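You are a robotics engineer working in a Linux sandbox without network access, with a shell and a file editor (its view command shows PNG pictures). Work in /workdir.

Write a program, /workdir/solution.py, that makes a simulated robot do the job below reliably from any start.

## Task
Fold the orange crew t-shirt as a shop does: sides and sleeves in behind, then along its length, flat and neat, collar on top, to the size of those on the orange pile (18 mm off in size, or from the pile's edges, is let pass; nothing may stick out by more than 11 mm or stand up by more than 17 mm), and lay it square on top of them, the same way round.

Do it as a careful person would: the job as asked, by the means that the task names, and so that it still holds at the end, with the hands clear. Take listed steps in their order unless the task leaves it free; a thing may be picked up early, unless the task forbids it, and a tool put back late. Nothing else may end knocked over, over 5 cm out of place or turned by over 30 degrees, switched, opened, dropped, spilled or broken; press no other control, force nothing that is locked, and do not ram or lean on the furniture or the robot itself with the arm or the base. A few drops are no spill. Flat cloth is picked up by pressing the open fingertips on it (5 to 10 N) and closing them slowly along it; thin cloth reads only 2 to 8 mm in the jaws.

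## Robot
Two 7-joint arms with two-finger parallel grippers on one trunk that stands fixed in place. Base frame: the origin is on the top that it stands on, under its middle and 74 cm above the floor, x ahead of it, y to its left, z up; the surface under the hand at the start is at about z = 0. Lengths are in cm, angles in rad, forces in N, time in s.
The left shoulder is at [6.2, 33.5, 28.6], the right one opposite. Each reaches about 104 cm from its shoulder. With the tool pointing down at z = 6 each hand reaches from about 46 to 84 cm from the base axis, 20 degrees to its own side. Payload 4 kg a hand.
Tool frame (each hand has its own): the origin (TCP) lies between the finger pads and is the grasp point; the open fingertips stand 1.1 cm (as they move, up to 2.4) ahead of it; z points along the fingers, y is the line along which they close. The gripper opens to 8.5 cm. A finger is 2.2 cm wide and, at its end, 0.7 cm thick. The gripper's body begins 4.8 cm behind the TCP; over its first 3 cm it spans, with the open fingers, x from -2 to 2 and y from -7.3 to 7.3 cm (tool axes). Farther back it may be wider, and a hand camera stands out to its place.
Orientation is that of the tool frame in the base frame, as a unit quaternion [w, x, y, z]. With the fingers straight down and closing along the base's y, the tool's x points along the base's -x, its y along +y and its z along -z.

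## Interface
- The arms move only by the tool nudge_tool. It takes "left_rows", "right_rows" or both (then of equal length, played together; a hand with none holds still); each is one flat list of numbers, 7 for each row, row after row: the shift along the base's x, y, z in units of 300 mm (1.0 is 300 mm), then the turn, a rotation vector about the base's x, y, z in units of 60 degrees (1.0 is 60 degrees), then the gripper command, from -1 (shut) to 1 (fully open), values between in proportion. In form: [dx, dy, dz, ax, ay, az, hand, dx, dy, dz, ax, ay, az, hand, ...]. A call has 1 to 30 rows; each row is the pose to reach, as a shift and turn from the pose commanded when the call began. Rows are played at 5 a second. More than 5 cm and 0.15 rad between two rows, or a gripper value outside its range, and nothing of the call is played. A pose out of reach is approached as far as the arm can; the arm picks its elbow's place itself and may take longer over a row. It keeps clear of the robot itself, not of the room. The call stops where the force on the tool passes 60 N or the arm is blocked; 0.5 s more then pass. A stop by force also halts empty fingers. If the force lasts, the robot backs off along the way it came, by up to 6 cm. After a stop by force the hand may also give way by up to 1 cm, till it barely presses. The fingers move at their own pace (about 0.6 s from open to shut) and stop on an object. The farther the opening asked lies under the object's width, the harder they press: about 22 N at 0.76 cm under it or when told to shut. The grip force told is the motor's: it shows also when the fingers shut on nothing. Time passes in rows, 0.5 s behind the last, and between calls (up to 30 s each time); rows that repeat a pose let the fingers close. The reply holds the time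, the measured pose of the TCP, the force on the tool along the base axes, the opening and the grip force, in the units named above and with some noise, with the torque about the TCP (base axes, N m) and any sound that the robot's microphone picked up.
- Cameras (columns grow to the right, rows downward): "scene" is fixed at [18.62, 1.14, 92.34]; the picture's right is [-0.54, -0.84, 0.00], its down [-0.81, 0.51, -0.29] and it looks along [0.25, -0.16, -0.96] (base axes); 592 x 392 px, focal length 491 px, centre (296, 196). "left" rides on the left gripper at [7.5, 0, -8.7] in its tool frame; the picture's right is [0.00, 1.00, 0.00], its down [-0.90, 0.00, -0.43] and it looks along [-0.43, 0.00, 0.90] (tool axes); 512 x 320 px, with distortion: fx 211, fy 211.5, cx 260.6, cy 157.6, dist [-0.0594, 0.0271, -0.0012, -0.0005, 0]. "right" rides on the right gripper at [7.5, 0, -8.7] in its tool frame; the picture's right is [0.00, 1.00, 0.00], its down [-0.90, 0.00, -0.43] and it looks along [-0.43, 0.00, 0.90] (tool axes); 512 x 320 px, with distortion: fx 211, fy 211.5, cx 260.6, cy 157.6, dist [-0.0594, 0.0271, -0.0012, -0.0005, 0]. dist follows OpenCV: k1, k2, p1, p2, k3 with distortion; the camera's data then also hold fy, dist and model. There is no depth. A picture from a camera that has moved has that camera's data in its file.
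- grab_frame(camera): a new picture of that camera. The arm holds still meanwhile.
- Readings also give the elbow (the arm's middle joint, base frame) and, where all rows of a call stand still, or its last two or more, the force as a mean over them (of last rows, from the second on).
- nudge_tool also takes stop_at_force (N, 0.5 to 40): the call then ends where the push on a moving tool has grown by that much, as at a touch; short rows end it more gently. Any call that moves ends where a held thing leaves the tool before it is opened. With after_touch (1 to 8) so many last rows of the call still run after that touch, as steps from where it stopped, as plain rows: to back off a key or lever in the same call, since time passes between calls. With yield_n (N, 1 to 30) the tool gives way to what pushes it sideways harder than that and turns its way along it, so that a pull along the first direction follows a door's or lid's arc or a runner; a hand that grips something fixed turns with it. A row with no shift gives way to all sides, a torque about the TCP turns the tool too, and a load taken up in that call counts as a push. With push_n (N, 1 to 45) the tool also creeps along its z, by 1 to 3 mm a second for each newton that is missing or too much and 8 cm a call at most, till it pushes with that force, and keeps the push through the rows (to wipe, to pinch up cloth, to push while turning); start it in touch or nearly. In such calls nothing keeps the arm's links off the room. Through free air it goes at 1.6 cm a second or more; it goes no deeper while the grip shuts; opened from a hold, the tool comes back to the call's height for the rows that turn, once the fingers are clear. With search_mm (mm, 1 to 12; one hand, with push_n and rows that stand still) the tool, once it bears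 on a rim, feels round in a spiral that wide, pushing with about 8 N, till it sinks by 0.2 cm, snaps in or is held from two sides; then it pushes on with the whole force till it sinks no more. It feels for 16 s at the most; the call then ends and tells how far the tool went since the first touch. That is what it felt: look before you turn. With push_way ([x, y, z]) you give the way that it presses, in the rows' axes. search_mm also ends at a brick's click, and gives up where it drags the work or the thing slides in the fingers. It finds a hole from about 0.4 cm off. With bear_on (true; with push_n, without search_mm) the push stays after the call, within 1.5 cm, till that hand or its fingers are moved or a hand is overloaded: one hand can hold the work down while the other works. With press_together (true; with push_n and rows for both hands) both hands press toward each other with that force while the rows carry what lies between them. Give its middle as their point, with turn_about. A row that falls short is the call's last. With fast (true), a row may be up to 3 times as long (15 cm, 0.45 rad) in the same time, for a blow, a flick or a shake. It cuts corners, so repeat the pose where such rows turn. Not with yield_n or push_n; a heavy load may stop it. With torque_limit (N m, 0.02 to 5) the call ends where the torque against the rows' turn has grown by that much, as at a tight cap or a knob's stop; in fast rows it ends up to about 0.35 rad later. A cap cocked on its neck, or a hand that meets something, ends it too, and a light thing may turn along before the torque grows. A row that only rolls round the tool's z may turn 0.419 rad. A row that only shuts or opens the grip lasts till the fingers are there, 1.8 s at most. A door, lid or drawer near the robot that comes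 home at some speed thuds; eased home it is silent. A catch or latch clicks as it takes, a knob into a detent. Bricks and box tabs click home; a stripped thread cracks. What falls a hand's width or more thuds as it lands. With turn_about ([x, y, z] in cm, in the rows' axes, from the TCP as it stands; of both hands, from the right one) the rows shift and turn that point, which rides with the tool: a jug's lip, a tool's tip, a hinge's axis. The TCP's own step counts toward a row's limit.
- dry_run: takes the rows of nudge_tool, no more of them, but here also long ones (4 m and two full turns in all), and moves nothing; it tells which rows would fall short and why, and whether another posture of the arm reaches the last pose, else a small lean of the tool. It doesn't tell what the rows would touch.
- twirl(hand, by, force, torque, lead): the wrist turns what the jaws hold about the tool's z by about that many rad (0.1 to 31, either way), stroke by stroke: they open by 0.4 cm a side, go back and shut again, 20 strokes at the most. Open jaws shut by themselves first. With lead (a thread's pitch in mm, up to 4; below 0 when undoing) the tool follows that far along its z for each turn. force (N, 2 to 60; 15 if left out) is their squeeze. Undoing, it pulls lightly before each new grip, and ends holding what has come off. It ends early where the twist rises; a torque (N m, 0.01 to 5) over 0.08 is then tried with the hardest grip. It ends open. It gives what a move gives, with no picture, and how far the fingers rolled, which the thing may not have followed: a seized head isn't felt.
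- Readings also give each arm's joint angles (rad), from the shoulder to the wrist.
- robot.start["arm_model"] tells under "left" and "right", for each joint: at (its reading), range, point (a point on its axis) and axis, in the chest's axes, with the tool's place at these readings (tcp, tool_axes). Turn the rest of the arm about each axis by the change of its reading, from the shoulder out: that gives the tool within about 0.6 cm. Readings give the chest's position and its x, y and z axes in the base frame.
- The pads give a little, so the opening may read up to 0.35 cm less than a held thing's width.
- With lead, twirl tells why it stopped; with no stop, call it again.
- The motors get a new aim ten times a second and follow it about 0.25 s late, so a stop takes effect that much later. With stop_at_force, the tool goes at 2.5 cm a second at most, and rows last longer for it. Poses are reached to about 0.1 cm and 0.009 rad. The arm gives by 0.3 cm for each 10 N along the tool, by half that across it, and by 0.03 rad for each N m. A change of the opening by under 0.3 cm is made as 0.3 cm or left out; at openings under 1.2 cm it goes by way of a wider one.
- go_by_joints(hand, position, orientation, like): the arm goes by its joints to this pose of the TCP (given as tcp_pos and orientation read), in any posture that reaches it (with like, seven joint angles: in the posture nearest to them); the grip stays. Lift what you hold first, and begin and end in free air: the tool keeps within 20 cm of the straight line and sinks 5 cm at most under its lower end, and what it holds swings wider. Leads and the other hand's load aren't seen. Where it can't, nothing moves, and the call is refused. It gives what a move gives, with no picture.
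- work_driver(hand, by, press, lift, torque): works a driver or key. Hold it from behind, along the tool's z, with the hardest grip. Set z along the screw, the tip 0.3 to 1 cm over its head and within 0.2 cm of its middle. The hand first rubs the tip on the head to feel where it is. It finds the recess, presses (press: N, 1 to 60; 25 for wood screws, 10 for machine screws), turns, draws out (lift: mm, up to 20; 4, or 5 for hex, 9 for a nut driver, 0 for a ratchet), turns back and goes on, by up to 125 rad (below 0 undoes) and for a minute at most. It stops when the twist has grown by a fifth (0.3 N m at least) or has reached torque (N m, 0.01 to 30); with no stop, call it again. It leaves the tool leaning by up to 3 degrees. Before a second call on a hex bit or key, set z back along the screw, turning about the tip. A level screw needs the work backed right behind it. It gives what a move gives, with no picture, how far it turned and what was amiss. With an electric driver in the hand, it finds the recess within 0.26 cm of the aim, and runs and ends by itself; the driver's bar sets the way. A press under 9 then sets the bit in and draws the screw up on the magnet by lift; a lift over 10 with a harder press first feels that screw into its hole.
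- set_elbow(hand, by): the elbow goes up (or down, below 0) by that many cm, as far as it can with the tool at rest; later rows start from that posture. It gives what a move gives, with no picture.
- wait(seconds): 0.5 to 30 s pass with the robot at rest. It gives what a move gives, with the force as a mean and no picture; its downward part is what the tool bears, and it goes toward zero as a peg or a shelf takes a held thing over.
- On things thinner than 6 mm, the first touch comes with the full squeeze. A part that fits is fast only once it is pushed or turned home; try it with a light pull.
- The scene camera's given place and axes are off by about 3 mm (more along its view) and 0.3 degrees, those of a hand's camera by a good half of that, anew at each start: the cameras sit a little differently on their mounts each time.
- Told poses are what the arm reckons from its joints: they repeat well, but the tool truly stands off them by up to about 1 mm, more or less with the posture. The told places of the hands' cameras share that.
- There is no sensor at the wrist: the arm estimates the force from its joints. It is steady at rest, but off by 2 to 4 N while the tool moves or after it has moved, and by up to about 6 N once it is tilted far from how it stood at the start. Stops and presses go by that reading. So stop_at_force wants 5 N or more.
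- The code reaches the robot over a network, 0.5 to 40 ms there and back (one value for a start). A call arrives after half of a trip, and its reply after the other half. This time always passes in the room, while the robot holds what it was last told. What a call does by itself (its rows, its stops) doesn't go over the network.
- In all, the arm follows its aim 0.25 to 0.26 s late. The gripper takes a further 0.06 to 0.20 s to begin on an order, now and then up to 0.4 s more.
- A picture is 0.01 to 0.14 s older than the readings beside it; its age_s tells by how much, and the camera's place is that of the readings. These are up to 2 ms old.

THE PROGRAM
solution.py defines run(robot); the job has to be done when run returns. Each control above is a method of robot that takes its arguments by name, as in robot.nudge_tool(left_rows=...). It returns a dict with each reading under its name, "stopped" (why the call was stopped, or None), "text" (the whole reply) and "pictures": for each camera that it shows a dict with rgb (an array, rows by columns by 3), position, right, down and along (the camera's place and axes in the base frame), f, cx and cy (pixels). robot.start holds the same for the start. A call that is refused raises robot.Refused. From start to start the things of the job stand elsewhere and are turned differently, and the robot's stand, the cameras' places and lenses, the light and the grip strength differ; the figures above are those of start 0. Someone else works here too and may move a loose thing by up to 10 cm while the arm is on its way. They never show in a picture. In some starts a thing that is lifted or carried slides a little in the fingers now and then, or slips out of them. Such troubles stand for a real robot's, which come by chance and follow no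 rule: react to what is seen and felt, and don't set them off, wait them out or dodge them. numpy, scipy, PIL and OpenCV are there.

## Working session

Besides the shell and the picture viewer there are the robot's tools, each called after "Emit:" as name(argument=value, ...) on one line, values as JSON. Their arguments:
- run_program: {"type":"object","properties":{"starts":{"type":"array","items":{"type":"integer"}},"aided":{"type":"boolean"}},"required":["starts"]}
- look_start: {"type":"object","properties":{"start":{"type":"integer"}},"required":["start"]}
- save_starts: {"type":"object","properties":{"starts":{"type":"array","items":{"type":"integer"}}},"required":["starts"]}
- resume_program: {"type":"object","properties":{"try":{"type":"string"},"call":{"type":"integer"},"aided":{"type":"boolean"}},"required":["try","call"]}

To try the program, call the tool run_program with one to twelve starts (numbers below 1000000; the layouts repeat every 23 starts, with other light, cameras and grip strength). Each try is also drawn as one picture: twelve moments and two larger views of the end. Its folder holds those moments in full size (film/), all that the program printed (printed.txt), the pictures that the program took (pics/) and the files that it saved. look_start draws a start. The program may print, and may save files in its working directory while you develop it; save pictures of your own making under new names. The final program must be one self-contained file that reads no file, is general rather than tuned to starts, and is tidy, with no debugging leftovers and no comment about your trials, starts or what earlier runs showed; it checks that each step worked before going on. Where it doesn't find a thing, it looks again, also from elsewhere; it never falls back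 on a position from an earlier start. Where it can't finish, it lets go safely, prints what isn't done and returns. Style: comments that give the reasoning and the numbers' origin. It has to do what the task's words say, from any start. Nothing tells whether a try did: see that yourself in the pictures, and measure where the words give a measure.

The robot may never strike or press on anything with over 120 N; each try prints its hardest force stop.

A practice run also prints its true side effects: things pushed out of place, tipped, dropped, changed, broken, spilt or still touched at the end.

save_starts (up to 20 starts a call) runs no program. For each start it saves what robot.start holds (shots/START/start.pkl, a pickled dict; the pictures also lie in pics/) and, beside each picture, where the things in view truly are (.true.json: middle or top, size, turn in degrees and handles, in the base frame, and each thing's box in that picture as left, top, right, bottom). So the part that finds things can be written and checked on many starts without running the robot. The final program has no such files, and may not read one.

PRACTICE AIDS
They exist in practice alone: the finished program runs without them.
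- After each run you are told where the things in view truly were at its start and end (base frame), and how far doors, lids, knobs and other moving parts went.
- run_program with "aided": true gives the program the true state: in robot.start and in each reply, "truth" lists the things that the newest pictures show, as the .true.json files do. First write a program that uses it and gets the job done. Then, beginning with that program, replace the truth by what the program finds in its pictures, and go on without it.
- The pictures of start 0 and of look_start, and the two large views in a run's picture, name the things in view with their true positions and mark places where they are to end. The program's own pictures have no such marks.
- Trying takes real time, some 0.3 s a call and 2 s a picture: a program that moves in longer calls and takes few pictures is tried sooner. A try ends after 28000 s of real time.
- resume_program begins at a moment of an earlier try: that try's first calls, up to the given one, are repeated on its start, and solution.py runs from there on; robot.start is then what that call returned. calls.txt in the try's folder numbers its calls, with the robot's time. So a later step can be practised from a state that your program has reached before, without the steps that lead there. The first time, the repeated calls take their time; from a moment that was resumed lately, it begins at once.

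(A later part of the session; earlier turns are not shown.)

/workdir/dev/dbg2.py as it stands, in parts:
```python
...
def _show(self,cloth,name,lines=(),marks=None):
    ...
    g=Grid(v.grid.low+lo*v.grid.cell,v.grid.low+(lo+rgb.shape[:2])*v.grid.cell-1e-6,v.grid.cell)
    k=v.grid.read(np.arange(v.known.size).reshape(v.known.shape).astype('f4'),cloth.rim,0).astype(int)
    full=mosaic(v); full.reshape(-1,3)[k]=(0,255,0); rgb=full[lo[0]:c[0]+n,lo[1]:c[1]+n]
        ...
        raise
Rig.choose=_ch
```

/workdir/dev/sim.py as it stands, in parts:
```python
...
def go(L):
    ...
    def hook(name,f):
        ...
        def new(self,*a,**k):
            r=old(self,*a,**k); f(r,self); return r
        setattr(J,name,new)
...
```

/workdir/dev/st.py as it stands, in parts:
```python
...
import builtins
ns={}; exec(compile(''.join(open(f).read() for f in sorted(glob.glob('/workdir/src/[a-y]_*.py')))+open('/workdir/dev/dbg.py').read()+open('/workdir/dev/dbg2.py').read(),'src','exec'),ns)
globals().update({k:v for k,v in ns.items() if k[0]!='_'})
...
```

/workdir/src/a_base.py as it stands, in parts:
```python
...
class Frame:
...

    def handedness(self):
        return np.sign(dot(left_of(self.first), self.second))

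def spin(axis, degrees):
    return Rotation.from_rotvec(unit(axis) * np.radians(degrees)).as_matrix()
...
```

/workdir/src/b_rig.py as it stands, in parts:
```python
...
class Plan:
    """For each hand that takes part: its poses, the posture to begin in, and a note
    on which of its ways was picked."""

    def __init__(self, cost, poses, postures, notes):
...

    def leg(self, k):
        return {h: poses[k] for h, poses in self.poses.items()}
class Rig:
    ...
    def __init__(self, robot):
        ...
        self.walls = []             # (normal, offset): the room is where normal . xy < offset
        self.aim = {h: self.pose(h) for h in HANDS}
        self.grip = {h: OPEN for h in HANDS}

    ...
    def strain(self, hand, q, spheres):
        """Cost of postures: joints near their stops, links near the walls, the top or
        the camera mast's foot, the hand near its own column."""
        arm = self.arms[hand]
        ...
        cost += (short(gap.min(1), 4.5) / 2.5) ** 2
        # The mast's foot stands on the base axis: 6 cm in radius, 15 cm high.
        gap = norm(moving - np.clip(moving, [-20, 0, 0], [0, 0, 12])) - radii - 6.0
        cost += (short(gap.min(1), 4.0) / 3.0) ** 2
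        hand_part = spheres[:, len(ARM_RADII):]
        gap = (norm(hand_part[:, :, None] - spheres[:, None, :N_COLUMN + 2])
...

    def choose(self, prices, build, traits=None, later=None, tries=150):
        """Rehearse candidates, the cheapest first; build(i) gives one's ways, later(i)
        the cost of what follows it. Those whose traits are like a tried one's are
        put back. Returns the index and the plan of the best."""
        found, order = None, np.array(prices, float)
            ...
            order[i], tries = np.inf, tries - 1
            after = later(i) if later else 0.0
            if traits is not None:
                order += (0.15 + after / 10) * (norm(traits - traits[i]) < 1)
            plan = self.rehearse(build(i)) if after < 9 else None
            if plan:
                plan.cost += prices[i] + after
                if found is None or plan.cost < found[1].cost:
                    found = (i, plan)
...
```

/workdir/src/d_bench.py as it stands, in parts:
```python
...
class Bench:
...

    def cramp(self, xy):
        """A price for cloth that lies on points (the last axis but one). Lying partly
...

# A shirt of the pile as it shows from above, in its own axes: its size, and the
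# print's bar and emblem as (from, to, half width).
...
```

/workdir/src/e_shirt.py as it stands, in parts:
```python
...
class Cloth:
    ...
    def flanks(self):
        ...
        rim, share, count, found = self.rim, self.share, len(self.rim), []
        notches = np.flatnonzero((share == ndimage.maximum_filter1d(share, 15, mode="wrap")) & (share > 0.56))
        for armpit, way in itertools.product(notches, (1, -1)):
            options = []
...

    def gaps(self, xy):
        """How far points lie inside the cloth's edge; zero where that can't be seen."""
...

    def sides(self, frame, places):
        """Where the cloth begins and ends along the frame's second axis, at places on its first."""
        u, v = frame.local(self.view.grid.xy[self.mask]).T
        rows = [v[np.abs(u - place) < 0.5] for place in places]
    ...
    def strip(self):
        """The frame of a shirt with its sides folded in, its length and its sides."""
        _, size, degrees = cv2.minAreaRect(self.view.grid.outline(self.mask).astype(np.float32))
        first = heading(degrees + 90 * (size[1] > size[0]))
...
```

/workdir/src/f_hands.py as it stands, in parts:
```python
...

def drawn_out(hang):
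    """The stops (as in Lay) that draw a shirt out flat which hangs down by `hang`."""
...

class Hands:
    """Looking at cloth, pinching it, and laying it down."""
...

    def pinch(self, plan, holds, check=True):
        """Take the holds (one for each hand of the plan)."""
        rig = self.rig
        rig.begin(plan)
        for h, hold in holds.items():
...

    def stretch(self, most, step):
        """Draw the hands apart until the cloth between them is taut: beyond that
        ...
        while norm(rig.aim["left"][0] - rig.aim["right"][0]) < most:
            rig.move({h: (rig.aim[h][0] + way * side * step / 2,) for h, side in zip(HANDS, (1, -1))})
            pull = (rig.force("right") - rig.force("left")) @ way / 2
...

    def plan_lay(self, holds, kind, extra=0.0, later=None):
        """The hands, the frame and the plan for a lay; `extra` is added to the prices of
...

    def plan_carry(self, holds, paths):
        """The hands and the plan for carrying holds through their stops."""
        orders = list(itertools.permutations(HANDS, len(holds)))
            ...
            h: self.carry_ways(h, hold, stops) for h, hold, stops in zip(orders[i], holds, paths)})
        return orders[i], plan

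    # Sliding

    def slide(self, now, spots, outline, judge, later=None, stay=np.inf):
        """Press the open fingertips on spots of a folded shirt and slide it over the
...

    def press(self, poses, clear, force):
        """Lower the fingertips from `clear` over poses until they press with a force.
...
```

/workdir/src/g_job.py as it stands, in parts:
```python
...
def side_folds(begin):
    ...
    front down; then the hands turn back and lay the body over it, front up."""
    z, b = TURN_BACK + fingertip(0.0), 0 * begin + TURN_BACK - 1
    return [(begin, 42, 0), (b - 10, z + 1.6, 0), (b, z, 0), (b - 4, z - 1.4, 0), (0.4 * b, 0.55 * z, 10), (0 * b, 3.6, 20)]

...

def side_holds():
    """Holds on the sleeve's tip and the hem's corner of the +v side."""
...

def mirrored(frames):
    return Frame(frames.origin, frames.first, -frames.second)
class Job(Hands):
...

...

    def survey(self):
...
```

View /workdir/dev/v.png

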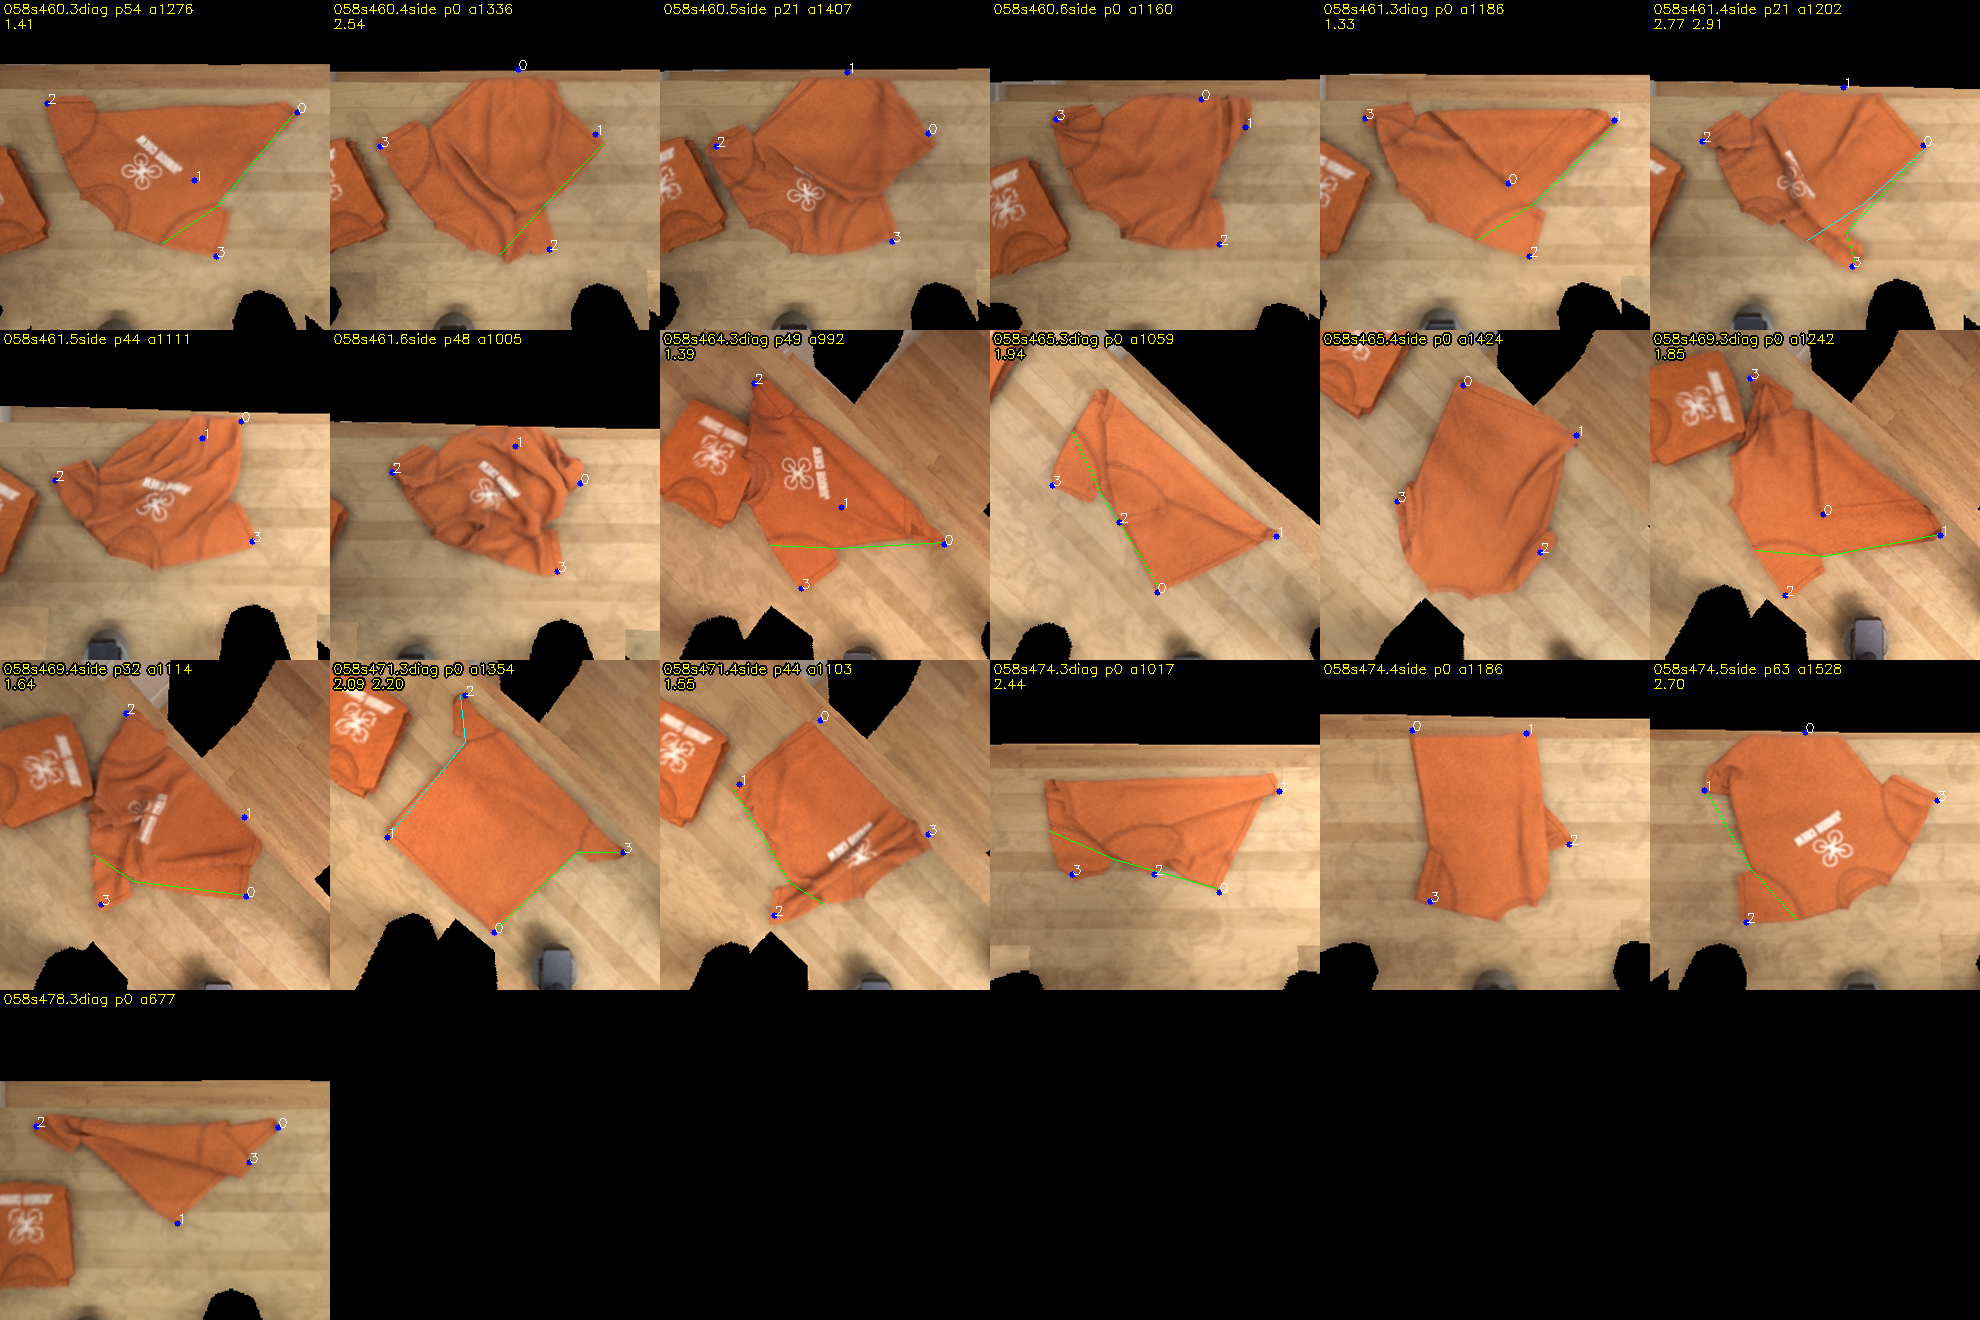

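```bash
cd /workdir; python3 - <<'X'
import re
# ---------------- shirt
s=open('src/e_shirt.py').read()
s=s.replace('''        notches = np.flatnonzero((share == ndimage.maximum_filter1d(share, 15, mode="wrap")) & (share > 0.56))
''','''        hollow = dot(np.roll(rim, 6, 0) + np.roll(rim, -6, 0) - 2 * rim, self.out)
        notches = np.flatnonzero((hollow == ndimage.maximum_filter1d(hollow, 15, mode="wrap")) & (hollow > 1.2))
''')
a=s.index("    def gaps(self"); b=s.index("    def sides(self")
s=s[:a]+'''    def fit(self, frame, near):
        """Fit the flat shirt's outline to the cloth round its point `near`, from a frame
        on. Returns the new frame and the mean gap that is left within 10 cm."""
        grid, rim = self.view.grid, along_rim(OUTLINE)
        weights = np.exp(-(norm(rim - near) / 16) ** 2) + 0.03
        printed = np.clip((self.print_area - 40) / 15, 0, 1) * np.exp(-(norm(near - PRINT_MIDDLE) / 25) ** 2)
        sure = self.sure.astype(np.float32)

        def misfit(change):
            shirt = frame.moved(near, change[:2], change[2])
            xy = shirt.world(rim)
            off = (shirt.world(PRINT_MIDDLE) - self.print_middle) * printed
            return np.r_[weights * grid.read(self.depth, xy) * grid.read(sure, xy), np.tile(off, 6)]

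        def slopes(change):     # over steps that are longer than a cell's grain
            return np.column_stack([(misfit(change + step) - misfit(change - step)) / 0.4 for step in 0.2 * np.eye(3)])

        change = optimize.least_squares(misfit, np.zeros(3), slopes, loss="cauchy", f_scale=0.6, x_scale=[1, 1, 2]).x
        shirt = frame.moved(near, change[:2], change[2])
        xy = shirt.world(rim[norm(rim - near) < 10])
        return shirt, np.where(grid.read(sure, xy) > 0.5, np.abs(grid.read(self.depth, xy)), 1.5).mean()

'''+s[b:]
s=s.replace("frame.local(self.view.grid.xy[self.mask])","frame.local(self.cells)").replace("cv2.minAreaRect(self.view.grid.outline(self.mask).astype(np.float32))","cv2.minAreaRect(self.rim.astype(np.float32))")
open('src/e_shirt.py','w').write(s)
# ---------------- base
s=open('src/a_base.py').read()
s=s.replace('''    def handedness(self):''','''    def moved(self, pivot, shift, degrees):
        """This frame, shifted and turned about a point of its own."""
        first = heading(bearing(self.first) + degrees)
        second = left_of(first) * np.expand_dims(self.handedness(), -1)
        return Frame(self.world(pivot) + shift - pivot[0] * first - pivot[1] * second, first, second)

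    def handedness(self):''')
s=s.replace('''def spin(axis''','''def facing(xy, degrees):
    return Frame(xy, heading(degrees), heading(degrees + 90))


def spin(axis''')
open('src/a_base.py','w').write(s)
# ---------------- rig
s=open('src/b_rig.py').read()
s=s.replace('''        self.aim = {h: self.pose(h) for h in HANDS}
        self.grip =''','''        self.block = None           # the pile, while the hands are to keep off it
        self.aim = {h: self.pose(h) for h in HANDS}
        self.grip =''',1)
a=s.index("        # The mast's foot stands"); b=s.index("        hand_part = ")
s=s[:a]+'''        # The mast's foot stands on the base axis, 6 cm in radius and 15 cm high; its
        # pole rises 9 cm behind that.
        foot = norm(moving - np.clip(moving, [-9, 0, 0], [0, 0, 12])) - 6.0
        pole = norm(moving[..., :2] - (-9, 0)) - 4.0
        cost += (short((np.minimum(foot, pole) - radii).min(1), 4.0) / 3.0) ** 2
        if self.block:
            gap = np.hypot(short(0, self.block.distance(moving[..., :2])), short(self.block.top, moving[..., 2])) - radii
            cost += (short(gap.min(1), 3.0) / 2.5) ** 2
'''+s[b:]
s=s.replace('''links near the walls, the top or
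        the camera mast's foot, the hand''','''links near the walls, the top, the
        pile or the camera's mast, the hand''')
s=s.replace('''            after = later(i) if later else 0.0
            if traits is not None:
                order += (0.15 + after / 10) * (norm(traits - traits[i]) < 1)
            plan = self.rehearse(build(i)) if after < 9 else None
            if plan:
                plan.cost += prices[i] + after
''','''            if traits is not None:
                order += 0.15 * (norm(traits - traits[i]) < 1)
            plan = self.rehearse(build(i))
            if plan:
                plan.cost += prices[i]
''').replace("traits=None, later=None, tries=150","traits=None, tries=100").replace('''gives one's ways, later(i)
        the cost of what follows it. Those whose traits are like a tried one's are
        put back. Returns''','''gives one's ways. Those whose
        traits are like a tried one's are put back. Returns''')
open('src/b_rig.py','w').write(s)
# ---------------- bench
s=open('src/d_bench.py').read()
a=s.index("    def cramp(self"); b=s.index("# A shirt of the pile as")
s=s[:a]+'''    def fence(self, xy):
        """Distance from the line of the columns and the mast. Cloth that is taken across
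        that line catches on them."""
        x, y = self.columns.max(0)
        return np.hypot(xy[..., 0] - x / 2, short(y, np.abs(xy[..., 1]))) - 6.0 - x / 2 * np.clip(np.abs(xy[..., 1]) / y - 0.6, 0, 0.4)

    def cramp(self, xy):
        """A price for cloth that lies on points (the last axis but one). Lying partly
        on the pile or hanging over the edge is less bad than meeting a column; with
        a quarter over the edge it may slide to the floor."""
        over, clear = np.clip(-self.depth(xy) / 3, 0, 1).mean(-1), np.minimum(self.clear(xy), self.fence(xy))
        return (short(clear, 1.0).max(-1) / 5 + 3 * (clear < 0).mean(-1)
                + 2 * over + (over / 0.15) ** 4 + 3 * np.clip(1 - self.pile.distance(xy) / 2, 0, 1).mean(-1))


'''+s[b:]
s=s.replace('''        x, y = self.columns.max(0)
        return np.hypot(xy[..., 0] - x / 2, short(y, np.abs(xy[..., 1]))) - 6.0 - x / 2 * np.clip(np.abs(xy[..., 1]) / y - 0.6, 0, 0.4)
''','''        column, half = self.columns.max(0), np.abs(xy)[..., 1:] * [0, 1] + xy[..., :1] * [1, 0]
        return norm(half - column * np.clip(half @ column / (column @ column), 0, 1)[..., None]) - 6.0
''')
open('src/d_bench.py','w').write(s)
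# ---------------- hands
s=open('src/f_hands.py').read()
a=s.index("def drawn_out"); b=s.index("class Hands:")
s=s[:a]+'''def drawn_out(hang, draw):
    """The stops (as in Lay) that draw a shirt out flat which hangs down by `hang`. They
    follow the curve on which the laid part just begins to drag (a catenary, for a
    friction of 0.6), 5 cm ahead of it. What a short draw leaves is let down in a fold."""
    ahead = np.array([0.0, 0.45, 0.8, 1.0]) * draw
    share = np.interp((ahead - 5) / hang, (-0.1, 0.36, 0.6, 0.77, 0.89, 1.0), (1.05, 0.8, 0.62, 0.44, 0.28, 0.06))
    return list(zip(draw - ahead, share * hang + 2.2, (0, 8, 16, 24))) + [(0.0, 3.3, 30)]


class Lay:
    """A kind of lay, and its price at every place on the bench.

    In a lay the shirt is lifted by one hold, or two that are `span` apart when taut,
    until it hangs free; then it is drawn down onto the top so that it trails out flat
    behind the hands. It ends in a frame: the origin between the hands, the first axis
    toward the first hold, the second along the cloth.

    `paths` are (stops, price), the stops being (place on the second axis, height,
    degrees by which the fingers trail). judge(frames, place of the first stop) prices
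    how the shirt would lie."""
    TURNS = np.arange(0, 360, 10)

    def __init__(self, rig, bench, span, paths, judge):
        self.span, self.paths = span, [stops for stops, _ in paths]
        self.offsets = np.array([span / 2, -span / 2] if span else [0.0])
        xy = bench.grid.xy[::2, ::2].reshape(-1, 2)
        reach = np.sort([rig.reach(h, xy) for h in HANDS], 0)[len(self.offsets) - 1]
        xy = xy[(xy[:, 0] > 0) & (reach < 2) & (bench.room(xy) > 1)]
        place, turn, side = (v.ravel() for v in np.meshgrid(range(len(xy)), self.TURNS, (1, -1) if span else (1,)))
        frames = Frame(xy[place], heading(turn), left_of(heading(turn)) * side[:, None])
        frames = frames[(bench.room(self.hands_at(frames, 0.0)) > 1).all(1)]
        parts = []
        for k, (stops, extra) in enumerate(paths):
            price = extra + self.hazard(bench, frames, stops)
            some = np.argsort(price)[:12000]
            parts.append((some, np.full(len(some), k), price[some] + judge(frames[some], stops[0][0])))
        some, self.path, self.own = (np.concatenate(v) for v in zip(*parts))
        self.frames = frames[some]
        self.prices = {hands: self.own + np.concatenate([self.effort(rig, frames[part[0]], hands, stops)
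                                                         for part, stops in zip(parts, self.paths)])
                       for hands in itertools.permutations(HANDS, len(self.offsets))}
        least = np.full((2, len(self.TURNS)), 9.0)
        np.minimum.at(least, self.index(self.frames), np.min(list(self.prices.values()), 0))
        self.least = (least[:, None] + turn_price(wrap(self.TURNS[:, None] - self.TURNS))).min(2) - least.min()

    def index(self, frames):
        return (frames.handedness() < 0).astype(int), np.round(bearing(frames.first) / 10).astype(int) % len(self.TURNS)

    def onward(self, frames):
        """What this kind of lay costs more than at best, for holds that lie along the
        first axis of the frames and are to end in a frame of the same handedness."""
        return self.least[self.index(frames)]

    def hands_at(self, frames, place):
        return frames.world(np.c_[self.offsets, place + 0 * self.offsets])

    def hazard(self, bench, frames, stops):
        """A price for what the hanging cloth would brush, and for holding it out over the
        floor, where it would be lost if it slipped; a single hand must not do that."""
        places = [place for place, _, _ in stops]
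        swept = frames.world(list(itertools.product(np.linspace(-0.5, 0.5, 5 if self.span else 2) * max(self.span, 10),
                                                    np.linspace(min(places), max(places), 6))))
        return ((short(np.minimum(bench.fence(swept), bench.clear(swept)).min(1), 6.0) / 5) ** 2
                + 2 * (bench.pile.distance(swept) < 0).mean(1)
                + (short(bench.pile.distance(self.hands_at(frames, 0.0)).min(1), 7.0) / 5) ** 2
                + (short(bench.depth(swept).mean(1, where=swept[..., 0] == swept[..., 0]), 0.0))
                + (short(bench.depth(self.hands_at(frames, places[0])).mean(1), 0.0 if self.span else 12.0) / 8) ** 2)

    def effort(self, rig, frames, hands, stops):
        """A rough price for the arms."""
        price = 0.0
        for (place, z, trail), weight in ((stops[0], 0.5), (stops[2], 0.5), (stops[-1], 1.0)):
            xy = self.hands_at(frames, place)
            for k, h in enumerate(hands):
                if z < 5 and self.span:
                    price = price + rig.reach(h, xy[:, k], -frames.second, 3.0, -trail)
                else:
                    price = price + weight * rig.reach(h, xy[:, k], None, z - 3, limit=min(36 + z, 72))
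            if self.span:
                price = price + weight * rig.tangle({h: xy[:, k] for k, h in enumerate(hands)})
        return price


'''+s[b:]
s=s.replace('''                + (short(bench.depth(swept).mean(1, where=swept[..., 0] == swept[..., 0]), 0.0))
''','')
a=s.index("    def plan_lay"); b=s.index("    def plan_carry")
s=s[:a]+'''    def plan_lay(self, holds, kind, extra=0.0):
        """The hands, the frame and the plan for a lay; `extra` is added to its frames' prices."""
        rig, frames, span, count = self.rig, kind.frames, kind.span, len(kind.own)
        start = np.array([hold.point for hold in holds])
        middle = start.mean(0)
        turn = wrap(bearing(frames.first) - bearing(start[0] - start[-1])) if span else np.zeros(count)
        # On the way to the first stop the cloth hangs under the hands and must pass the columns.
        there = frames.origin + frames.second * np.array([stops[0][0] for stops in kind.paths])[kind.path, None]
        extra = extra + turn_price(turn)
        for f in (0.25, 0.5, 0.75):
            line = heading(bearing(start[0] - start[-1]) + f * turn)[:, None] * np.linspace(-0.5, 0.5, 5)[:, None] * span
            extra = extra + short(self.bench.fence((middle + (there - middle) * f)[:, None] + line).min(1), 6.0) / 6
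        options, totals, traits = [], [], []
        for hands, price in kind.prices.items():
            pinches = {h: self.pinch_ways(h, hold) for h, hold in zip(hands, holds)}
            pinches = {h: list({way[2]: way for _, way, _, _ in rig.trial(h, ways)}.values()) for h, ways in pinches.items()}
            plan = rig.rehearse(pinches)
            if plan:
                options.append((hands, pinches))
                totals.append(price + extra + plan.cost / 2)
                traits.append(np.c_[frames.origin / 7, frames.first * 3, frames.second, np.full(count, len(options))])
        if not options:
            raise Trouble("the arms do not reach the holds")

        def build(index):
            (hands, pinches), i = options[index // count], index % count
            frame, built = frames[i], {}
            (b, z, _), *rest = kind.paths[kind.path[i]]
            # The fingers trail at the end, so that what they hold lies down forward.
            rest += [(-4, rest[-1][1] + 1.5, rest[-1][2]), (-4, 14, rest[-1][2] / 2)]
            for h, hold, a in zip(hands, holds, kind.offsets):
                # Until it is stretched the cloth is given 4 cm of slack, or what it had.
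                near = np.sign(a) * min(abs(a) - 2, norm(hold.point - middle) - hold.bite / 2)
                between = (middle + frame.world((0, b))) / 2 + turned(unit(hold.point - middle), turn[i] / 2) * abs(near)
                stops = [(at(hold.spots(0)[1], 10), 0, 0), (at(between, 0.7 * z), turn[i] / 2, 0), (at(frame.world((near, b)), z), turn[i], 0)]
                stops += [(at(frame.world((a, place)), height), turn[i], frame.second * trail) for place, height, trail in rest]
                if not span:        # a single hand turns along with its arm
                    out = rig.arms[h].outward
                    stops = [(p, wrap(bearing(out(p)) - bearing(out(hold.point))), 0) for p, _, _ in stops]
                built[h] = self.carry_ways(h, hold, stops, frame.second if span else None, pinches[h])
            return built

        index, plan = rig.choose(np.concatenate(totals), build, np.concatenate(traits))
        frame = frames[index % count]
        self.note("lay", options[index // count][0], frame.origin, round(bearing(frame.first)), round(bearing(-frame.second)), kind.paths[kind.path[index % count]][0][0], round(plan.cost, 2), np.concatenate(totals)[index], kind.own[index % count], plan)
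        plan.holds, plan.frame, plan.kind = dict(zip(options[index // count][0], holds)), frame, kind
        return plan

    def lay(self, plan):
        """Lift the shirt by a plan's holds and lay it."""
        rig, span = self.rig, plan.kind.span
        self.pinch(plan)
        rig.move(plan.leg(2), plan.leg(3), plan.leg(4))
        self.check_grip(plan.holds)
        wider = at(plan.frame.first) * (self.stretch(span + 5) - 1.2 - span) / 2 if span else 0.0
        legs = [{h: (plan.poses[h][k][0] + wider * sign, plan.poses[h][k][1]) for h, sign in zip(plan.holds, (1, -1))}
                for k in range(5, len(plan))]
        rig.move(*legs[:-2])
        self.check_grip(plan.holds)
        self.let_go(legs[-2:])

'''+s[b:]
s=s.replace('''        """The hands and the plan for carrying holds''','''        """The plan for carrying holds''').replace('''        return orders[i], plan

    # Sliding''','''        plan.holds = dict(zip(orders[i], holds))
        return plan

    # Sliding''')
s=s.replace('''    def pinch(self, plan, holds, check=True):
        """Take the holds (one for each hand of the plan)."""
        rig = self.rig
''','''    def pinch(self, plan, check=True):
        """Take a plan's holds."""
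        rig, holds = self.rig, plan.holds
''')
s=s.replace("def stretch(self, most, step):","def stretch(self, most):").replace("way * side * step / 2","way * side * 0.6")
a=s.index("    def slide(self"); b=s.index("    def press(self")
s=s[:a]+'''    def plan_slide(self, now, spots, outline, goals, prices):
        """The plan for pressing the open fingertips on spots of a folded shirt and sliding
        it over the top into one of some frames. Spots and outline are in its frame."""
        rig, bench, pivot = self.rig, self.bench, np.mean(spots, 0)
        shift, turn = goals.world(pivot) - now.world(pivot), wrap(bearing(goals.first) - bearing(now.first))
        price = prices + norm(shift) / 150 + turn_price(1.3 * turn)
        allowed = np.minimum(np.minimum(bench.room(now.world(outline)).min(), bench.room(goals.world(outline)).min(1)), 1.0)
        for f in (0.25, 0.5, 0.75):
            price += short(bench.room(now.moved(pivot, shift * f, turn * f).world(outline)).min(1), allowed) / 2
        orders, totals = list(itertools.permutations(HANDS, len(spots))), []
        for hands in orders:
            totals.append(price.copy())
            for frames in (now, goals):
                places = {h: frames.world(spot) for h, spot in zip(hands, spots)}
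                totals[-1] += sum(rig.reach(h, xy, limit=30.0) for h, xy in places.items()) / 2
                totals[-1] += rig.tangle(places) / 2 if len(spots) == 2 else 0.0

        def build(index):
            built, i = {}, index % len(price)
            for h, spot in zip(orders[index // len(price)], spots):
                built[h] = []
                for way in [(0, 1), (0, -1), (1, 0), (-1, 0)]:
                    poses = []
                    for f in (0.0, 0.5, 1.0):
                        frame = now.moved(pivot, shift[i] * f, turn[i] * f)
                        p, closing = at(frame.world(spot)), frame.way(way)
                        r = tool_down(closing, rig.arms[h].easy_lean(p + UP * 2, way=left_of(closing), limit=36))
                        poses.append((tips_at(p, r, OPEN), r))
                    lifted = [(p + UP * HOVER, r) for p, r in poses]
                    built[h].append((0.2 * abs(way[0]), lifted[:1] + poses + lifted[-1:], None))
            return built

        traits = np.concatenate([np.c_[shift / 7, turn / 15, np.full(len(turn), k)] for k in range(2)])
        index, plan = rig.choose(np.concatenate(totals), build, traits)
        plan.frame = goals[index % len(price)]
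        self.note("slide", orders[index // len(price)], shift[index % len(price)], turn[index % len(price)], plan.cost, prices[index % len(price)], plan)
        return plan

    def slide(self, plan):
        rig = self.rig
        rig.begin(plan)
        heights = self.press(plan.leg(1), 3.0, 5.0)
        rig.withdraw(*({h: (p + UP * heights[h], r) for h, (p, r) in plan.leg(k).items()} | {"step": 1.3} for k in (2, 3)), plan.leg(4))

'''+s[b:]
open('src/f_hands.py','w').write(s)
s=open('src/b_rig.py').read()
s=s.replace('''    on which of its ways was picked."""
''','''    on which of its ways was picked. A plan for cloth also has the hands' holds, the
    frame that it ends in, and its kind."""
    holds = frame = kind = None
''').replace('''    def leg(self, k):''','''    def __len__(self):
        return len(next(iter(self.poses.values())))

    def leg(self, k):''')
open('src/b_rig.py','w').write(s)
# ---------------- job
s=open('src/g_job.py').read()
s=s.replace('''    z, b = TURN_BACK + fingertip(0.0), 0 * begin + TURN_BACK - 1
    return [(begin, 42, 0), (b - 10, z + 1.6, 0), (b, z, 0), (b - 4, z - 1.4, 0), (0.4 * b, 0.55 * z, 10), (0 * b, 3.6, 20)]''','''    z, b = TURN_BACK + fingertip(0.0), TURN_BACK - 1
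    return [(begin, 42, 0), (b - 10, z + 1.6, 0), (b, z, 0), (b - 4, z - 1.4, 0), (0.4 * b, 0.55 * z, 10), (0.0, 3.6, 20)]''')
a=s.index("def side_holds"); b=s.index("def mirrored")
s=s[:a]+s[b:]
s=s.replace('''        bench.pile = Slab(slab.centre''','''        self.rig.block = bench.pile = Slab(slab.centre''')
a=s.index("    # Where to work")
s=s[:a]+'''    # Where to work

    def tuck_room(self, strips):
        """A price for the room that the last fold takes. The collar may hang a little over
        the top's edge before it, and the fold itself afterwards."""
        bench, xy = self.bench, strips.world(along_rim(STRIP * [1.42, 1] - (20, 0), 4.0))
        u = strips.local(np.moveaxis(xy, -2, 0))[..., 0].T
        depth = bench.depth(xy) + np.interp(u, (-20, -10, 35, LENGTH), (2, 0, 0, 5))
        return ((short(np.minimum(bench.clear(xy), bench.pile.distance(xy)).min(-1), 3.0) / 2.5) ** 2
                + (short(depth.min(-1), 4.0) / 4) ** 2 + short(bench.fence(xy).min(-1), 0.0) / 10)

    def find_stations(self):
        """Try the last fold on the model at many places; keep those where it can be done."""
        rig, middle = self.rig, np.array([LENGTH / 2, 0.0])
        xy = self.bench.grid.xy[::2, ::2].reshape(-1, 2)
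        xy = xy[(np.maximum(*(rig.reach(h, xy) for h in HANDS)) < 3) & (self.bench.room(xy) > HALF_WIDTH)]
        place, turn = (v.ravel() for v in np.meshgrid(range(len(xy)), Lay.TURNS))
        strips = facing(xy[place] - middle[0] * heading(turn), turn)
        efforts = []
        for hands in (HANDS, HANDS[::-1]):
            efforts.append(0.0)
            for ahead, z, way in ((0, 2, strips.second), (18, 22, None), (44, 4, None)):
                places = {h: strips.world(middle + (-ahead, v)) for h, v in zip(hands, (TUCK_GRIP, -TUCK_GRIP))}
                efforts[-1] += sum(rig.reach(h, xy, way, z) for h, xy in places.items()) / 2 + rig.tangle(places) / 4
        order, traits, found = np.min(efforts, 0) + self.tuck_room(strips), np.c_[xy[place] / 8, strips.first * 3.5], {}
        for _ in range(90):
            i = order.argmin()
            order += 0.5 * (norm(traits - traits[i]) < 1)
            order[i] = np.inf
            try:
                found[i] = self.plan_tuck(strips[i]).cost
            except Trouble:
                continue
        if not found:
            raise Trouble("there is no room for the last fold")
        self.stations, self.station_prices = strips[list(found)], np.array(list(found.values()))
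        self.note("stations", len(found), np.sort(self.station_prices)[::8])

    def station_price(self, strips):
        """The price of the last fold for shirts in these frames, with a slide before it."""
        middle = np.array([LENGTH / 2, 0.0])
        shift = norm(strips.world(middle)[:, None] - self.stations.world(middle))
        turn = np.abs(wrap(bearing(strips.first)[:, None] - bearing(self.stations.first)))
        slide = np.minimum(shift / 8 + turn / 30, 0.5) + shift / 60 + turn_price(1.5 * turn)
        return (self.station_prices / 2 + slide).min(1)

    def plan_lays(self):
        """Price the four kinds of lay, the last first: each must leave the shirt where
        the hands can go on with it."""
        rig, bench, home = self.rig, self.bench, self.home()
        self.find_stations()

        def lying(xy):
            return bench.cramp(xy) + (norm(xy.mean(-2) - home) / 45) ** 2

        def trailing(frames, hang, draw):       # a short draw leaves the far end nearer
            return Frame(frames.world((0, -short(draw - 4, hang))), frames.first, frames.second)

        def folded(frames, _):
            strips = shirt_in(frames, *FOLD_HANDS)
            rim = strips.world(along_rim(STRIP, 8.0))
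            return lying(rim) / 2 + (short(bench.room(rim).min(1), 3.5) / 3) ** 2 + self.station_price(strips)

        def opened(frames, draw):
            shirt = shirt_in(trailing(frames, 41, draw), SEAM, HEM)
            far_half = spread_over(OUTLINE[OUTLINE[:, 1] < 0])
            return (lying(shirt.world(np.r_[far_half, spread_over(STRIP * [1, 0.5])])) + self.fold.onward(shirt) / 2
                    + self.pinch_price(mirrored(shirt), *fold_holds()))

        def halved(frames, draw):
            half, far = DIAGONAL / 2 - 1, min(34, draw - 4)
            pairs = [(Hold((-side * 3, far - 4), (0, 1), swings=SWINGS), Hold((side * half, 1), (side, 0), swings=SWINGS)) for side in (1, -1)]
            return (lying(frames.world(spread_over(np.array([(half, 0), (14, far), (-14, far), (-half, 0)]))))
                    + sum(np.minimum(self.pinch_price(frames, *pair), 3.0) for pair in pairs) / 2)

        def long(frames, draw):
            far = min(55, draw - 5)
            ends = (Hold((0, far), (0, 1), swings=SWINGS), Hold((0, -1), (0, -1), swings=SWINGS))
            onward = [self.diagonal.onward(Frame(frames.origin, frames.second * a, frames.first * b)) for a in (1, -1) for b in (1, -1)]
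            return (lying(frames.world(spread_over(np.array([(0, 0), (9, 15), (9, far - 10), (0, far), (-9, far - 10), (-9, 15)]))))
                    + self.pinch_price(frames, *ends) + np.min(onward, 0))

        def draws(hang, *options):
            return [(drawn_out(hang, draw), price) for draw, price in options]

        self.fold = Lay(rig, bench, norm(np.subtract(*FOLD_HANDS)), ((side_folds(-6), 0), (side_folds(-1), 0.3)), folded)
        self.side = Lay(rig, bench, norm(SEAM - HEM) - 3, draws(41, (47, 0), (39, 0.3), (32, 0.7), (26, 1.5)), opened)
        self.diagonal = Lay(rig, bench, DIAGONAL - 5, draws(34, (40, 0), (32, 0.3), (25, 0.9)), halved)
        self.lane = Lay(rig, bench, 0, draws(57, (64, 0), (56, 0.4), (48, 1.2)), long)

    # Spreading the shirt and folding its sides

    def edge_hold(self, cloth, k, bite=3.0):
        return Hold(cloth.rim[k], cloth.out[k], bite, bite + 2, swings=SWINGS)

    def corner(self, cloth, merit):
        """The rim's point with the most merit, sharp corners preferred. A little chance
        keeps a pinch that has failed from being tried again just so."""
        merit = merit - 12 * cloth.share - 3 * short(self.bench.room(cloth.rim + cloth.out * 2), 1.5) - 30 * ~cloth.true_edge
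        merit -= short(1.5, np.minimum(*(self.rig.reach(h, cloth.rim) for h in HANDS))) * 5
        return (merit - sum(8.0 * (norm(cloth.rim - miss) < 4) for miss in self.misses[-3:])).argmax()

    def face_price(self, cloth, holds, kind):
        """For a lay that leaves the front underneath. The side that is up now stays up
        where the cloth ends on the same side of the holds."""
        same = np.sign(left_of(holds[0].point - holds[1].point) @ (cloth.centre - holds[1].point))
        sure = self.last in (self.side, self.fold) and cloth.area > 1100
        if cloth.print_area > 8:
            return 1.5 * (kind.frames.handedness() != same)
        return (4.0 if sure else 0.6) * (kind.frames.handedness() == same)

    def plan_fold(self, cloth, shirt):
        """The lay that folds both sides in, if the shirt's +v side lies flat enough."""
        fits = [cloth.fit(shirt, hold.point) for hold in fold_holds()]
        holds = [hold.placed(frame) for hold, (frame, _) in zip(fold_holds(), fits)]
        gap, span = max(gap for _, gap in fits), norm(holds[0].point - holds[1].point)
        self.note("ready", np.array([fits[0][1], fits[1][1], span]))
        if gap > 0.7 or span < 38:
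            raise Trouble("the shirt's side is not flat")
        plan = self.plan_lay(holds, self.fold, np.where(self.fold.frames.handedness() == shirt.handedness(), np.inf, 0.0))
        plan.cost += 2 * gap
        return plan

    def plan_side(self, cloth, ends, price):
        """Hung by the two ends of one edge, the shirt falls open."""
        holds = [self.edge_hold(cloth, k) for k in ends]
        plan = self.plan_lay(holds, self.side, self.face_price(cloth, holds, self.side))
        plan.cost += price
        return plan

    def edges(self, cloth):
        """Pairs of corners that may be the ends of one edge, with a price, the best first."""
        pairs = []
        for ends in itertools.combinations(cloth.corners, 2):
            a, b = cloth.rim[list(ends)]
            beyond = np.sort([np.mean(sign * (cloth.cells - a) @ left_of(unit(b - a)) > 3) for sign in (1, -1)])[0]
            held = sum(norm(xy - hand) < 8 for xy in (a, b) for hand in self.left_at) > 1
            if 26 < norm(a - b) < 50 and beyond < 0.15:
                pairs.append((abs(norm(a - b) - 41) / 12 + 4 * cloth.share[list(ends)].sum() + 10 * beyond + 1.5 * held, ends))
        return sorted(pairs)[:3]

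    def next_lay(self, cloth):
        """The plan that takes a shirt which is not yet folded farthest on."""
        def best(plans):
            found = []
            for plan, *arguments in plans:
                try:
                    found.append(plan(*arguments))
                except Trouble as why:
                    self.note("no", why)
            return min(found, key=lambda plan: plan.cost, default=None)

        flanks, plan = cloth.flanks()[:2], None
        self.note("flanks", np.array([flank[0] for flank in flanks] + [9, 9]))
        if cloth.print_area > 25:
            plan = best((self.plan_fold, cloth, shirt) for _, shirt, _, _ in flanks)
        # Five lays by an edge that have not opened it: it is tangled, so begin anew.
        if not plan and self.by_edge < 5:
            plan = best((self.plan_side, cloth, (seam, hem), price / 2) for price, _, hem, seam in flanks)
            if not plan and (cloth.area > 900 or self.last not in (None, self.lane)):
                plan = best((self.plan_side, cloth, ends[::way], price) for price, ends in self.edges(cloth) for way in (1,))
        # Hung by one point, the shirt's lowest point is a corner; laid out long, that is its
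        # far end. Hung by that one, the far end is the opposite corner, 53 to 58 cm away.
        far = self.corner(cloth, norm(cloth.rim - self.left_at[0]) if self.last is self.lane else 0.3 * norm(cloth.rim - cloth.centre))
        near = self.corner(cloth, norm(cloth.rim - cloth.rim[far]))
        self.note("length", norm(cloth.rim[far] - cloth.rim[near]))
        if not plan and self.last is self.lane and norm(cloth.rim[far] - cloth.rim[near]) > 55 - 5 * (self.lanes - 1):
            plan = best([(self.plan_lay, [self.edge_hold(cloth, k) for k in (far, near)], self.diagonal)])
        return plan or self.plan_lay([self.edge_hold(cloth, far, 3.0 if self.last is self.lane else 4.0)], self.lane)

    def open_out(self, cloth):
        """Do the next lay. Returns where to look for the shirt then: its middle and its long way."""
        plan = self.next_lay(cloth)
        kind, frame = plan.kind, plan.frame
        missed, self.last = len(self.misses), None
        self.misses += [hold.point for hold in plan.holds.values()]
        self.lay(plan)
        del self.misses[missed:]
        self.last, self.left_at = kind, kind.hands_at(frame, 0.0)
        self.lanes = self.lanes + 1 if kind is self.lane else 0
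        self.by_edge = self.by_edge + (kind is self.side) if kind is not self.lane else 0
        if kind is self.lane:
            return frame.world((0, 27)), frame.second
        return frame.world((0, 10 if kind is self.fold else 17)), frame.first

    # Folding along the length

    def plan_tuck(self, strip, length=LENGTH):
        """The plan for the last fold. The hands lean apart to pass each other."""
        middle = length / 2 - 0.4
        holds = [Hold((middle, side * TUCK_GRIP), (1, 0), 0.0, 7.0, (1, 0), splays=[(0, -lean * side) for lean in (-8, 4, 16, 26)])
                 for side in (1, -1)]
        paths = [[(at(strip.world(hold.point - (ahead, 0)), z), 0, strip.first * trail) for ahead, z, trail in TUCK] for hold in holds]
        plan = self.plan_carry([hold.placed(strip) for hold in holds], paths)
        plan.cost += self.tuck_room(strip) + sum((1 + poses[k][1][2, 2]) for poses in plan.poses.values() for k in (4, 7))
        plan.frame = Frame(strip.world((middle - 30, 0)), -strip.first, -strip.second)
        return plan

    def fold_length(self, strip, length, slides):
        """Fold along the length, or first slide the shirt to where that can be done. Lifted
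        by its middle line just until the hem comes free, and carried on toward the hem, it
        lies down with the hem's half under the collar's. Lifted higher, the sleeves would
        swing out. Returns the plan that was done."""
        try:
            plan = self.plan_tuck(strip, length)
        except Trouble:
            plan = None
        self.note("stay", plan and plan.cost, self.station_prices.min())
        if not plan or plan.cost > self.station_prices.min() + 1.0 + slides / 2:
            plan = self.plan_slide(strip, np.array([(37, 0), (11, 0)]), along_rim(STRIP, 8.0), self.stations, self.station_prices)
            self.slide(plan)
            return plan
        self.note("tuck", list(plan.holds), strip.origin, round(bearing(strip.first)), plan.cost, plan)
        self.pinch(plan, check=False)
        self.rig.move(*(plan.leg(k) for k in range(2, len(plan) - 2)))
        self.check_grip(plan.holds)
        self.let_go([plan.leg(-2), plan.leg(-1)])
        return plan
'''
s=s.replace('''    """The steps from the heap to the pile."""
''','''    """The steps from the heap to the pile."""

    def __init__(self, robot):
        super().__init__(robot)
        self.last, self.left_at = None, []      # the last lay, if it went well, and where it let go
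        self.lanes = self.by_edge = 0           # lays of these kinds in a row
        self.misses = []                        # holds with which a lay failed
''')
open('src/g_job.py','w').write(s)
X
cat > dev/exp4.py <<'X'
def body(robot):
    j=Job(robot); c=j.survey(); log('walls',[round(o) for n,o in j.rig.walls]); way=None; name='heap'; slides=0
    for step in range(12):
        try:
            cloth=j.see_shirt(c,way,45 if name=='strip' else 58,name=name)
            if not step: j.plan_lays(); j.note('planned',0)
            c=cloth.centre
            if name=='packet': break
            if name=='strip':
                s,length,sides=cloth.strip(); log('WID',round(length,1),np.round(sides[::5],1).tolist(),'print',s.local(cloth.print_middle).round(1))
                w=sides[:,1]-sides[:,0]
                if 45<length<51 and w.max()<23 and w[:38].min()>18 and cloth.print_area>40:
                    p=j.fold_length(s,length,slides); slides+=1; name='packet' if p.holds else 'strip'; c,way=p.frame.world((0 if p.holds else 24,0)),p.frame.first
                    continue
            c,way=j.open_out(cloth); slides=0; name={j.lane:'lane',j.diagonal:'diag',j.side:'side',j.fold:'strip'}[j.last]
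        except Trouble as w:
            log('Trouble',w); j.make_safe(); name='unknown'
    robot.wait(seconds=.5)
X
cat > dev/hooks.py <<'X'
def put(f,poly,up=True): m.poly=f.world(poly); m.marks=Frame(f.world((36.4,0)),-f.first,f.second) if up else None
def lay(r,j,plan):
    f,k=plan.frame,plan.kind; d=max(f.local(p[:2])[1] for P in plan.poses.values() for p,_ in P[4:5])
    if k is j.lane: put(f,[(0,-1),(7,15),(7,40),(0,min(56,d-5)),(-7,40),(-7,15)],0)
    elif k is j.diagonal:
        sg=np.random.choice([1,-1]); g=Frame(f.world((0,min(d-38,0))),f.first*sg,f.second); s=shirt_in(g,HEM*MIRROR,TIP); s=mirrored(Frame(s.origin,s.first,-s.second))
        P=OUTLINE[3:]; 
        if g.local(s.world(NECK))[1]<0: s=shirt_in(mirrored(g),HEM*MIRROR,TIP)
        put(s,P,0)
    elif k is j.side:
        s=shirt_in(Frame(f.world((0,min(d-45,0))),f.first,f.second),SEAM,HEM); m.sides=getattr(m,'sides',0)+1
        put(s,np.array([(u,min(v,14.5+min(d-45,0))) for u,v in OUTLINE]),m.sides>1)
    else: put(shirt_in(f,*FOLD_HANDS),STRIP)
def slide(r,j,plan):
    f=plan.frame
    if m.slab is None: put(f,STRIP)
    else: m.slab=Slab(f.origin,f.first,(24.4,21.3),2.5)
def tuck(p,j,*a):
    if p.holds: m.slab=Slab(p.frame.origin,p.frame.first,(24.4,21.3),2.5); m.poly=m.marks=None
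def pull(f,j,*a): m.slab=Slab(m.pile.centre,m.pile.along,(24.4,21.3),6.5)
hook('lay',lay); hook('slide',slide); hook('fold_length',tuck); hook('pull',pull)
X
sed -i 's/f(r,self); return r/f(r,self,*a); return r/' dev/sim.py
python3 - <<'X'
s=open('/workdir/dev/dbg2.py').read()
a=s.index("    k=v.grid.read(np.arange"); 
s=s.replace("astype('f4'),cloth.rim,0)","astype('f4'),cloth.rim[cloth.true_edge],0)").replace("Rig.choose=_ch","if os.environ.get('WHY'): Rig.choose=_ch")
open('/workdir/dev/dbg2.py','w').write(s)
X
dev/mk.sh exp4.py; export OMP_NUM_THREADS=1; timeout 550 python3 dev/sim.py 9,3,6,4 'NOTE lay,NOTE s,NOTE tu,NOTE no,NOTE re,NOTE pl,Trouble'
```

```text
== 9 20s
Trouble there is no room for the last fold
AttributeError: 'Job' object has no attribute 'lane'. Did you mean: 'lanes'?
== 3 46s
NOTE stations 4 [0.84953524] cpu 21
NOTE planned 0 cpu 28
NOTE lay ('right',) [42.0, -46.0] 20 -70 64.0 0.24 0.21 0.14 cpu 28
NOTE lay ('left', 'right') [46.0, -14.0] 90 0 25.0 1.1 1.06 1.02 cpu 29
NOTE lay ('right', 'left') [46.0, -28.0] -90 0 32.0 3.0 2.54 2.25 cpu 31
NOTE lay ('right', 'left') [46.0, -28.0] -90 0 32.0 2.39 2.31 2.25 cpu 32
NOTE lay ('right', 'left') [46.0, -28.0] -90 0 32.0 2.33 2.29 2.25 cpu 33
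NOTE lay ('right', 'left') [46.0, -28.0] -90 0 32.0 2.33 2.29 2.25 cpu 35
NOTE lay ('right', 'left') [46.0, -28.0] -90 0 32.0 2.33 2.29 2.25 cpu 36
NOTE lay ('right', 'left') [46.0, -28.0] -90 0 32.0 2.33 2.29 2.25 cpu 37
NOTE lay ('right',) [42.0, -46.0] 20 -70 64.0 0.24 0.21 0.14 cpu 39
NOTE lay ('left', 'right') [46.0, -14.0] 90 0 25.0 1.1 1.06 1.02 cpu 40
NOTE lay ('right', 'left') [46.0, -28.0] -90 0 32.0 2.33 2.29 2.25 cpu 41
NOTE lay ('right', 'left') [46.0, -28.0] -90 0 32.0 2.33 2.29 2.25 cpu 42
NOTE lay ('right', 'left') [46.0, -28.0] -90 0 32.0 2.33 2.29 2.25 cpu 43
NOTE lay ('right', 'left') [46.0, -28.0] -90 0 32.0 2.33 2.29 2.25 cpu 44
== 6 19s
Trouble there is no room for the last fold
AttributeError: 'Job' object has no attribute 'lane'. Did you mean: 'lanes'?
== 4 61s
NOTE stations 2 [2.98108999] cpu 53
NOTE planned 0 cpu 59
NOTE lay ('left',) [26.0, -20.0] 0 -90 64.0 0.35 0.33 0.32 cpu 59
NOTE lay ('left', 'right') [48.0, 0.0] 50 -40 25.0 2.64 1.81 1.34 cpu 62
NOTE lay ('right',) [66.0, 22.0] 130 40 64.0 0.44 0.41 0.25 cpu 64
NOTE lay ('right', 'left') [48.0, 0.0] -130 -40 25.0 1.77 1.51 1.38 cpu 65
NOTE lay ('right',) [66.0, 22.0] 130 40 64.0 0.44 0.41 0.25 cpu 67
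NOTE lay ('right', 'left') [48.0, 0.0] -130 -40 25.0 1.77 1.51 1.38 cpu 68
NOTE lay ('right', 'left') [46.0, -4.0] -130 -40 32.0 2.33 2.01 1.83 cpu 70
NOTE lay ('right', 'left') [46.0, -4.0] -130 -40 32.0 2.3 2.0 1.83 cpu 70
NOTE lay ('right', 'left') [46.0, -4.0] -130 -40 32.0 2.89 2.6 1.83 cpu 73
NOTE lay ('right', 'left') [46.0, -4.0] -130 -40 32.0 2.89 2.6 1.83 cpu 77
NOTE lay ('right', 'left') [46.0, -4.0] -130 -40 32.0 2.5 2.46 1.83 cpu 78
NOTE lay ('right', 'left') [46.0, -4.0] -130 -40 32.0 2.86 2.58 1.83 cpu 80
NOTE lay ('right', 'left') [46.0, -4.0] -130 -40 32.0 2.89 2.6 1.83 cpu 83
NOTE lay ('right', 'left') [46.0, -4.0] -130 -40 32.0 2.5 2.46 1.83 cpu 85
NOTE lay ('right', 'left') [46.0, -4.0] -130 -40 32.0 2.86 2.58 1.83 cpu 87
NOTE lay ('right', 'left') [46.0, -4.0] -130 -40 32.0 2.89 2.6 1.83 cpu 90
NOTE lay ('right', 'left') [46.0, -4.0] -130 -40 32.0 2.5 2.46 1.83 cpu 92
NOTE lay ('right', 'left') [46.0, -4.0] -130 -40 32.0 2.86 2.58 1.83 cpu 94
NOTE lay ('left',) [26.0, -20.0] 0 -90 64.0 0.35 0.32 0.32 cpu 95
```

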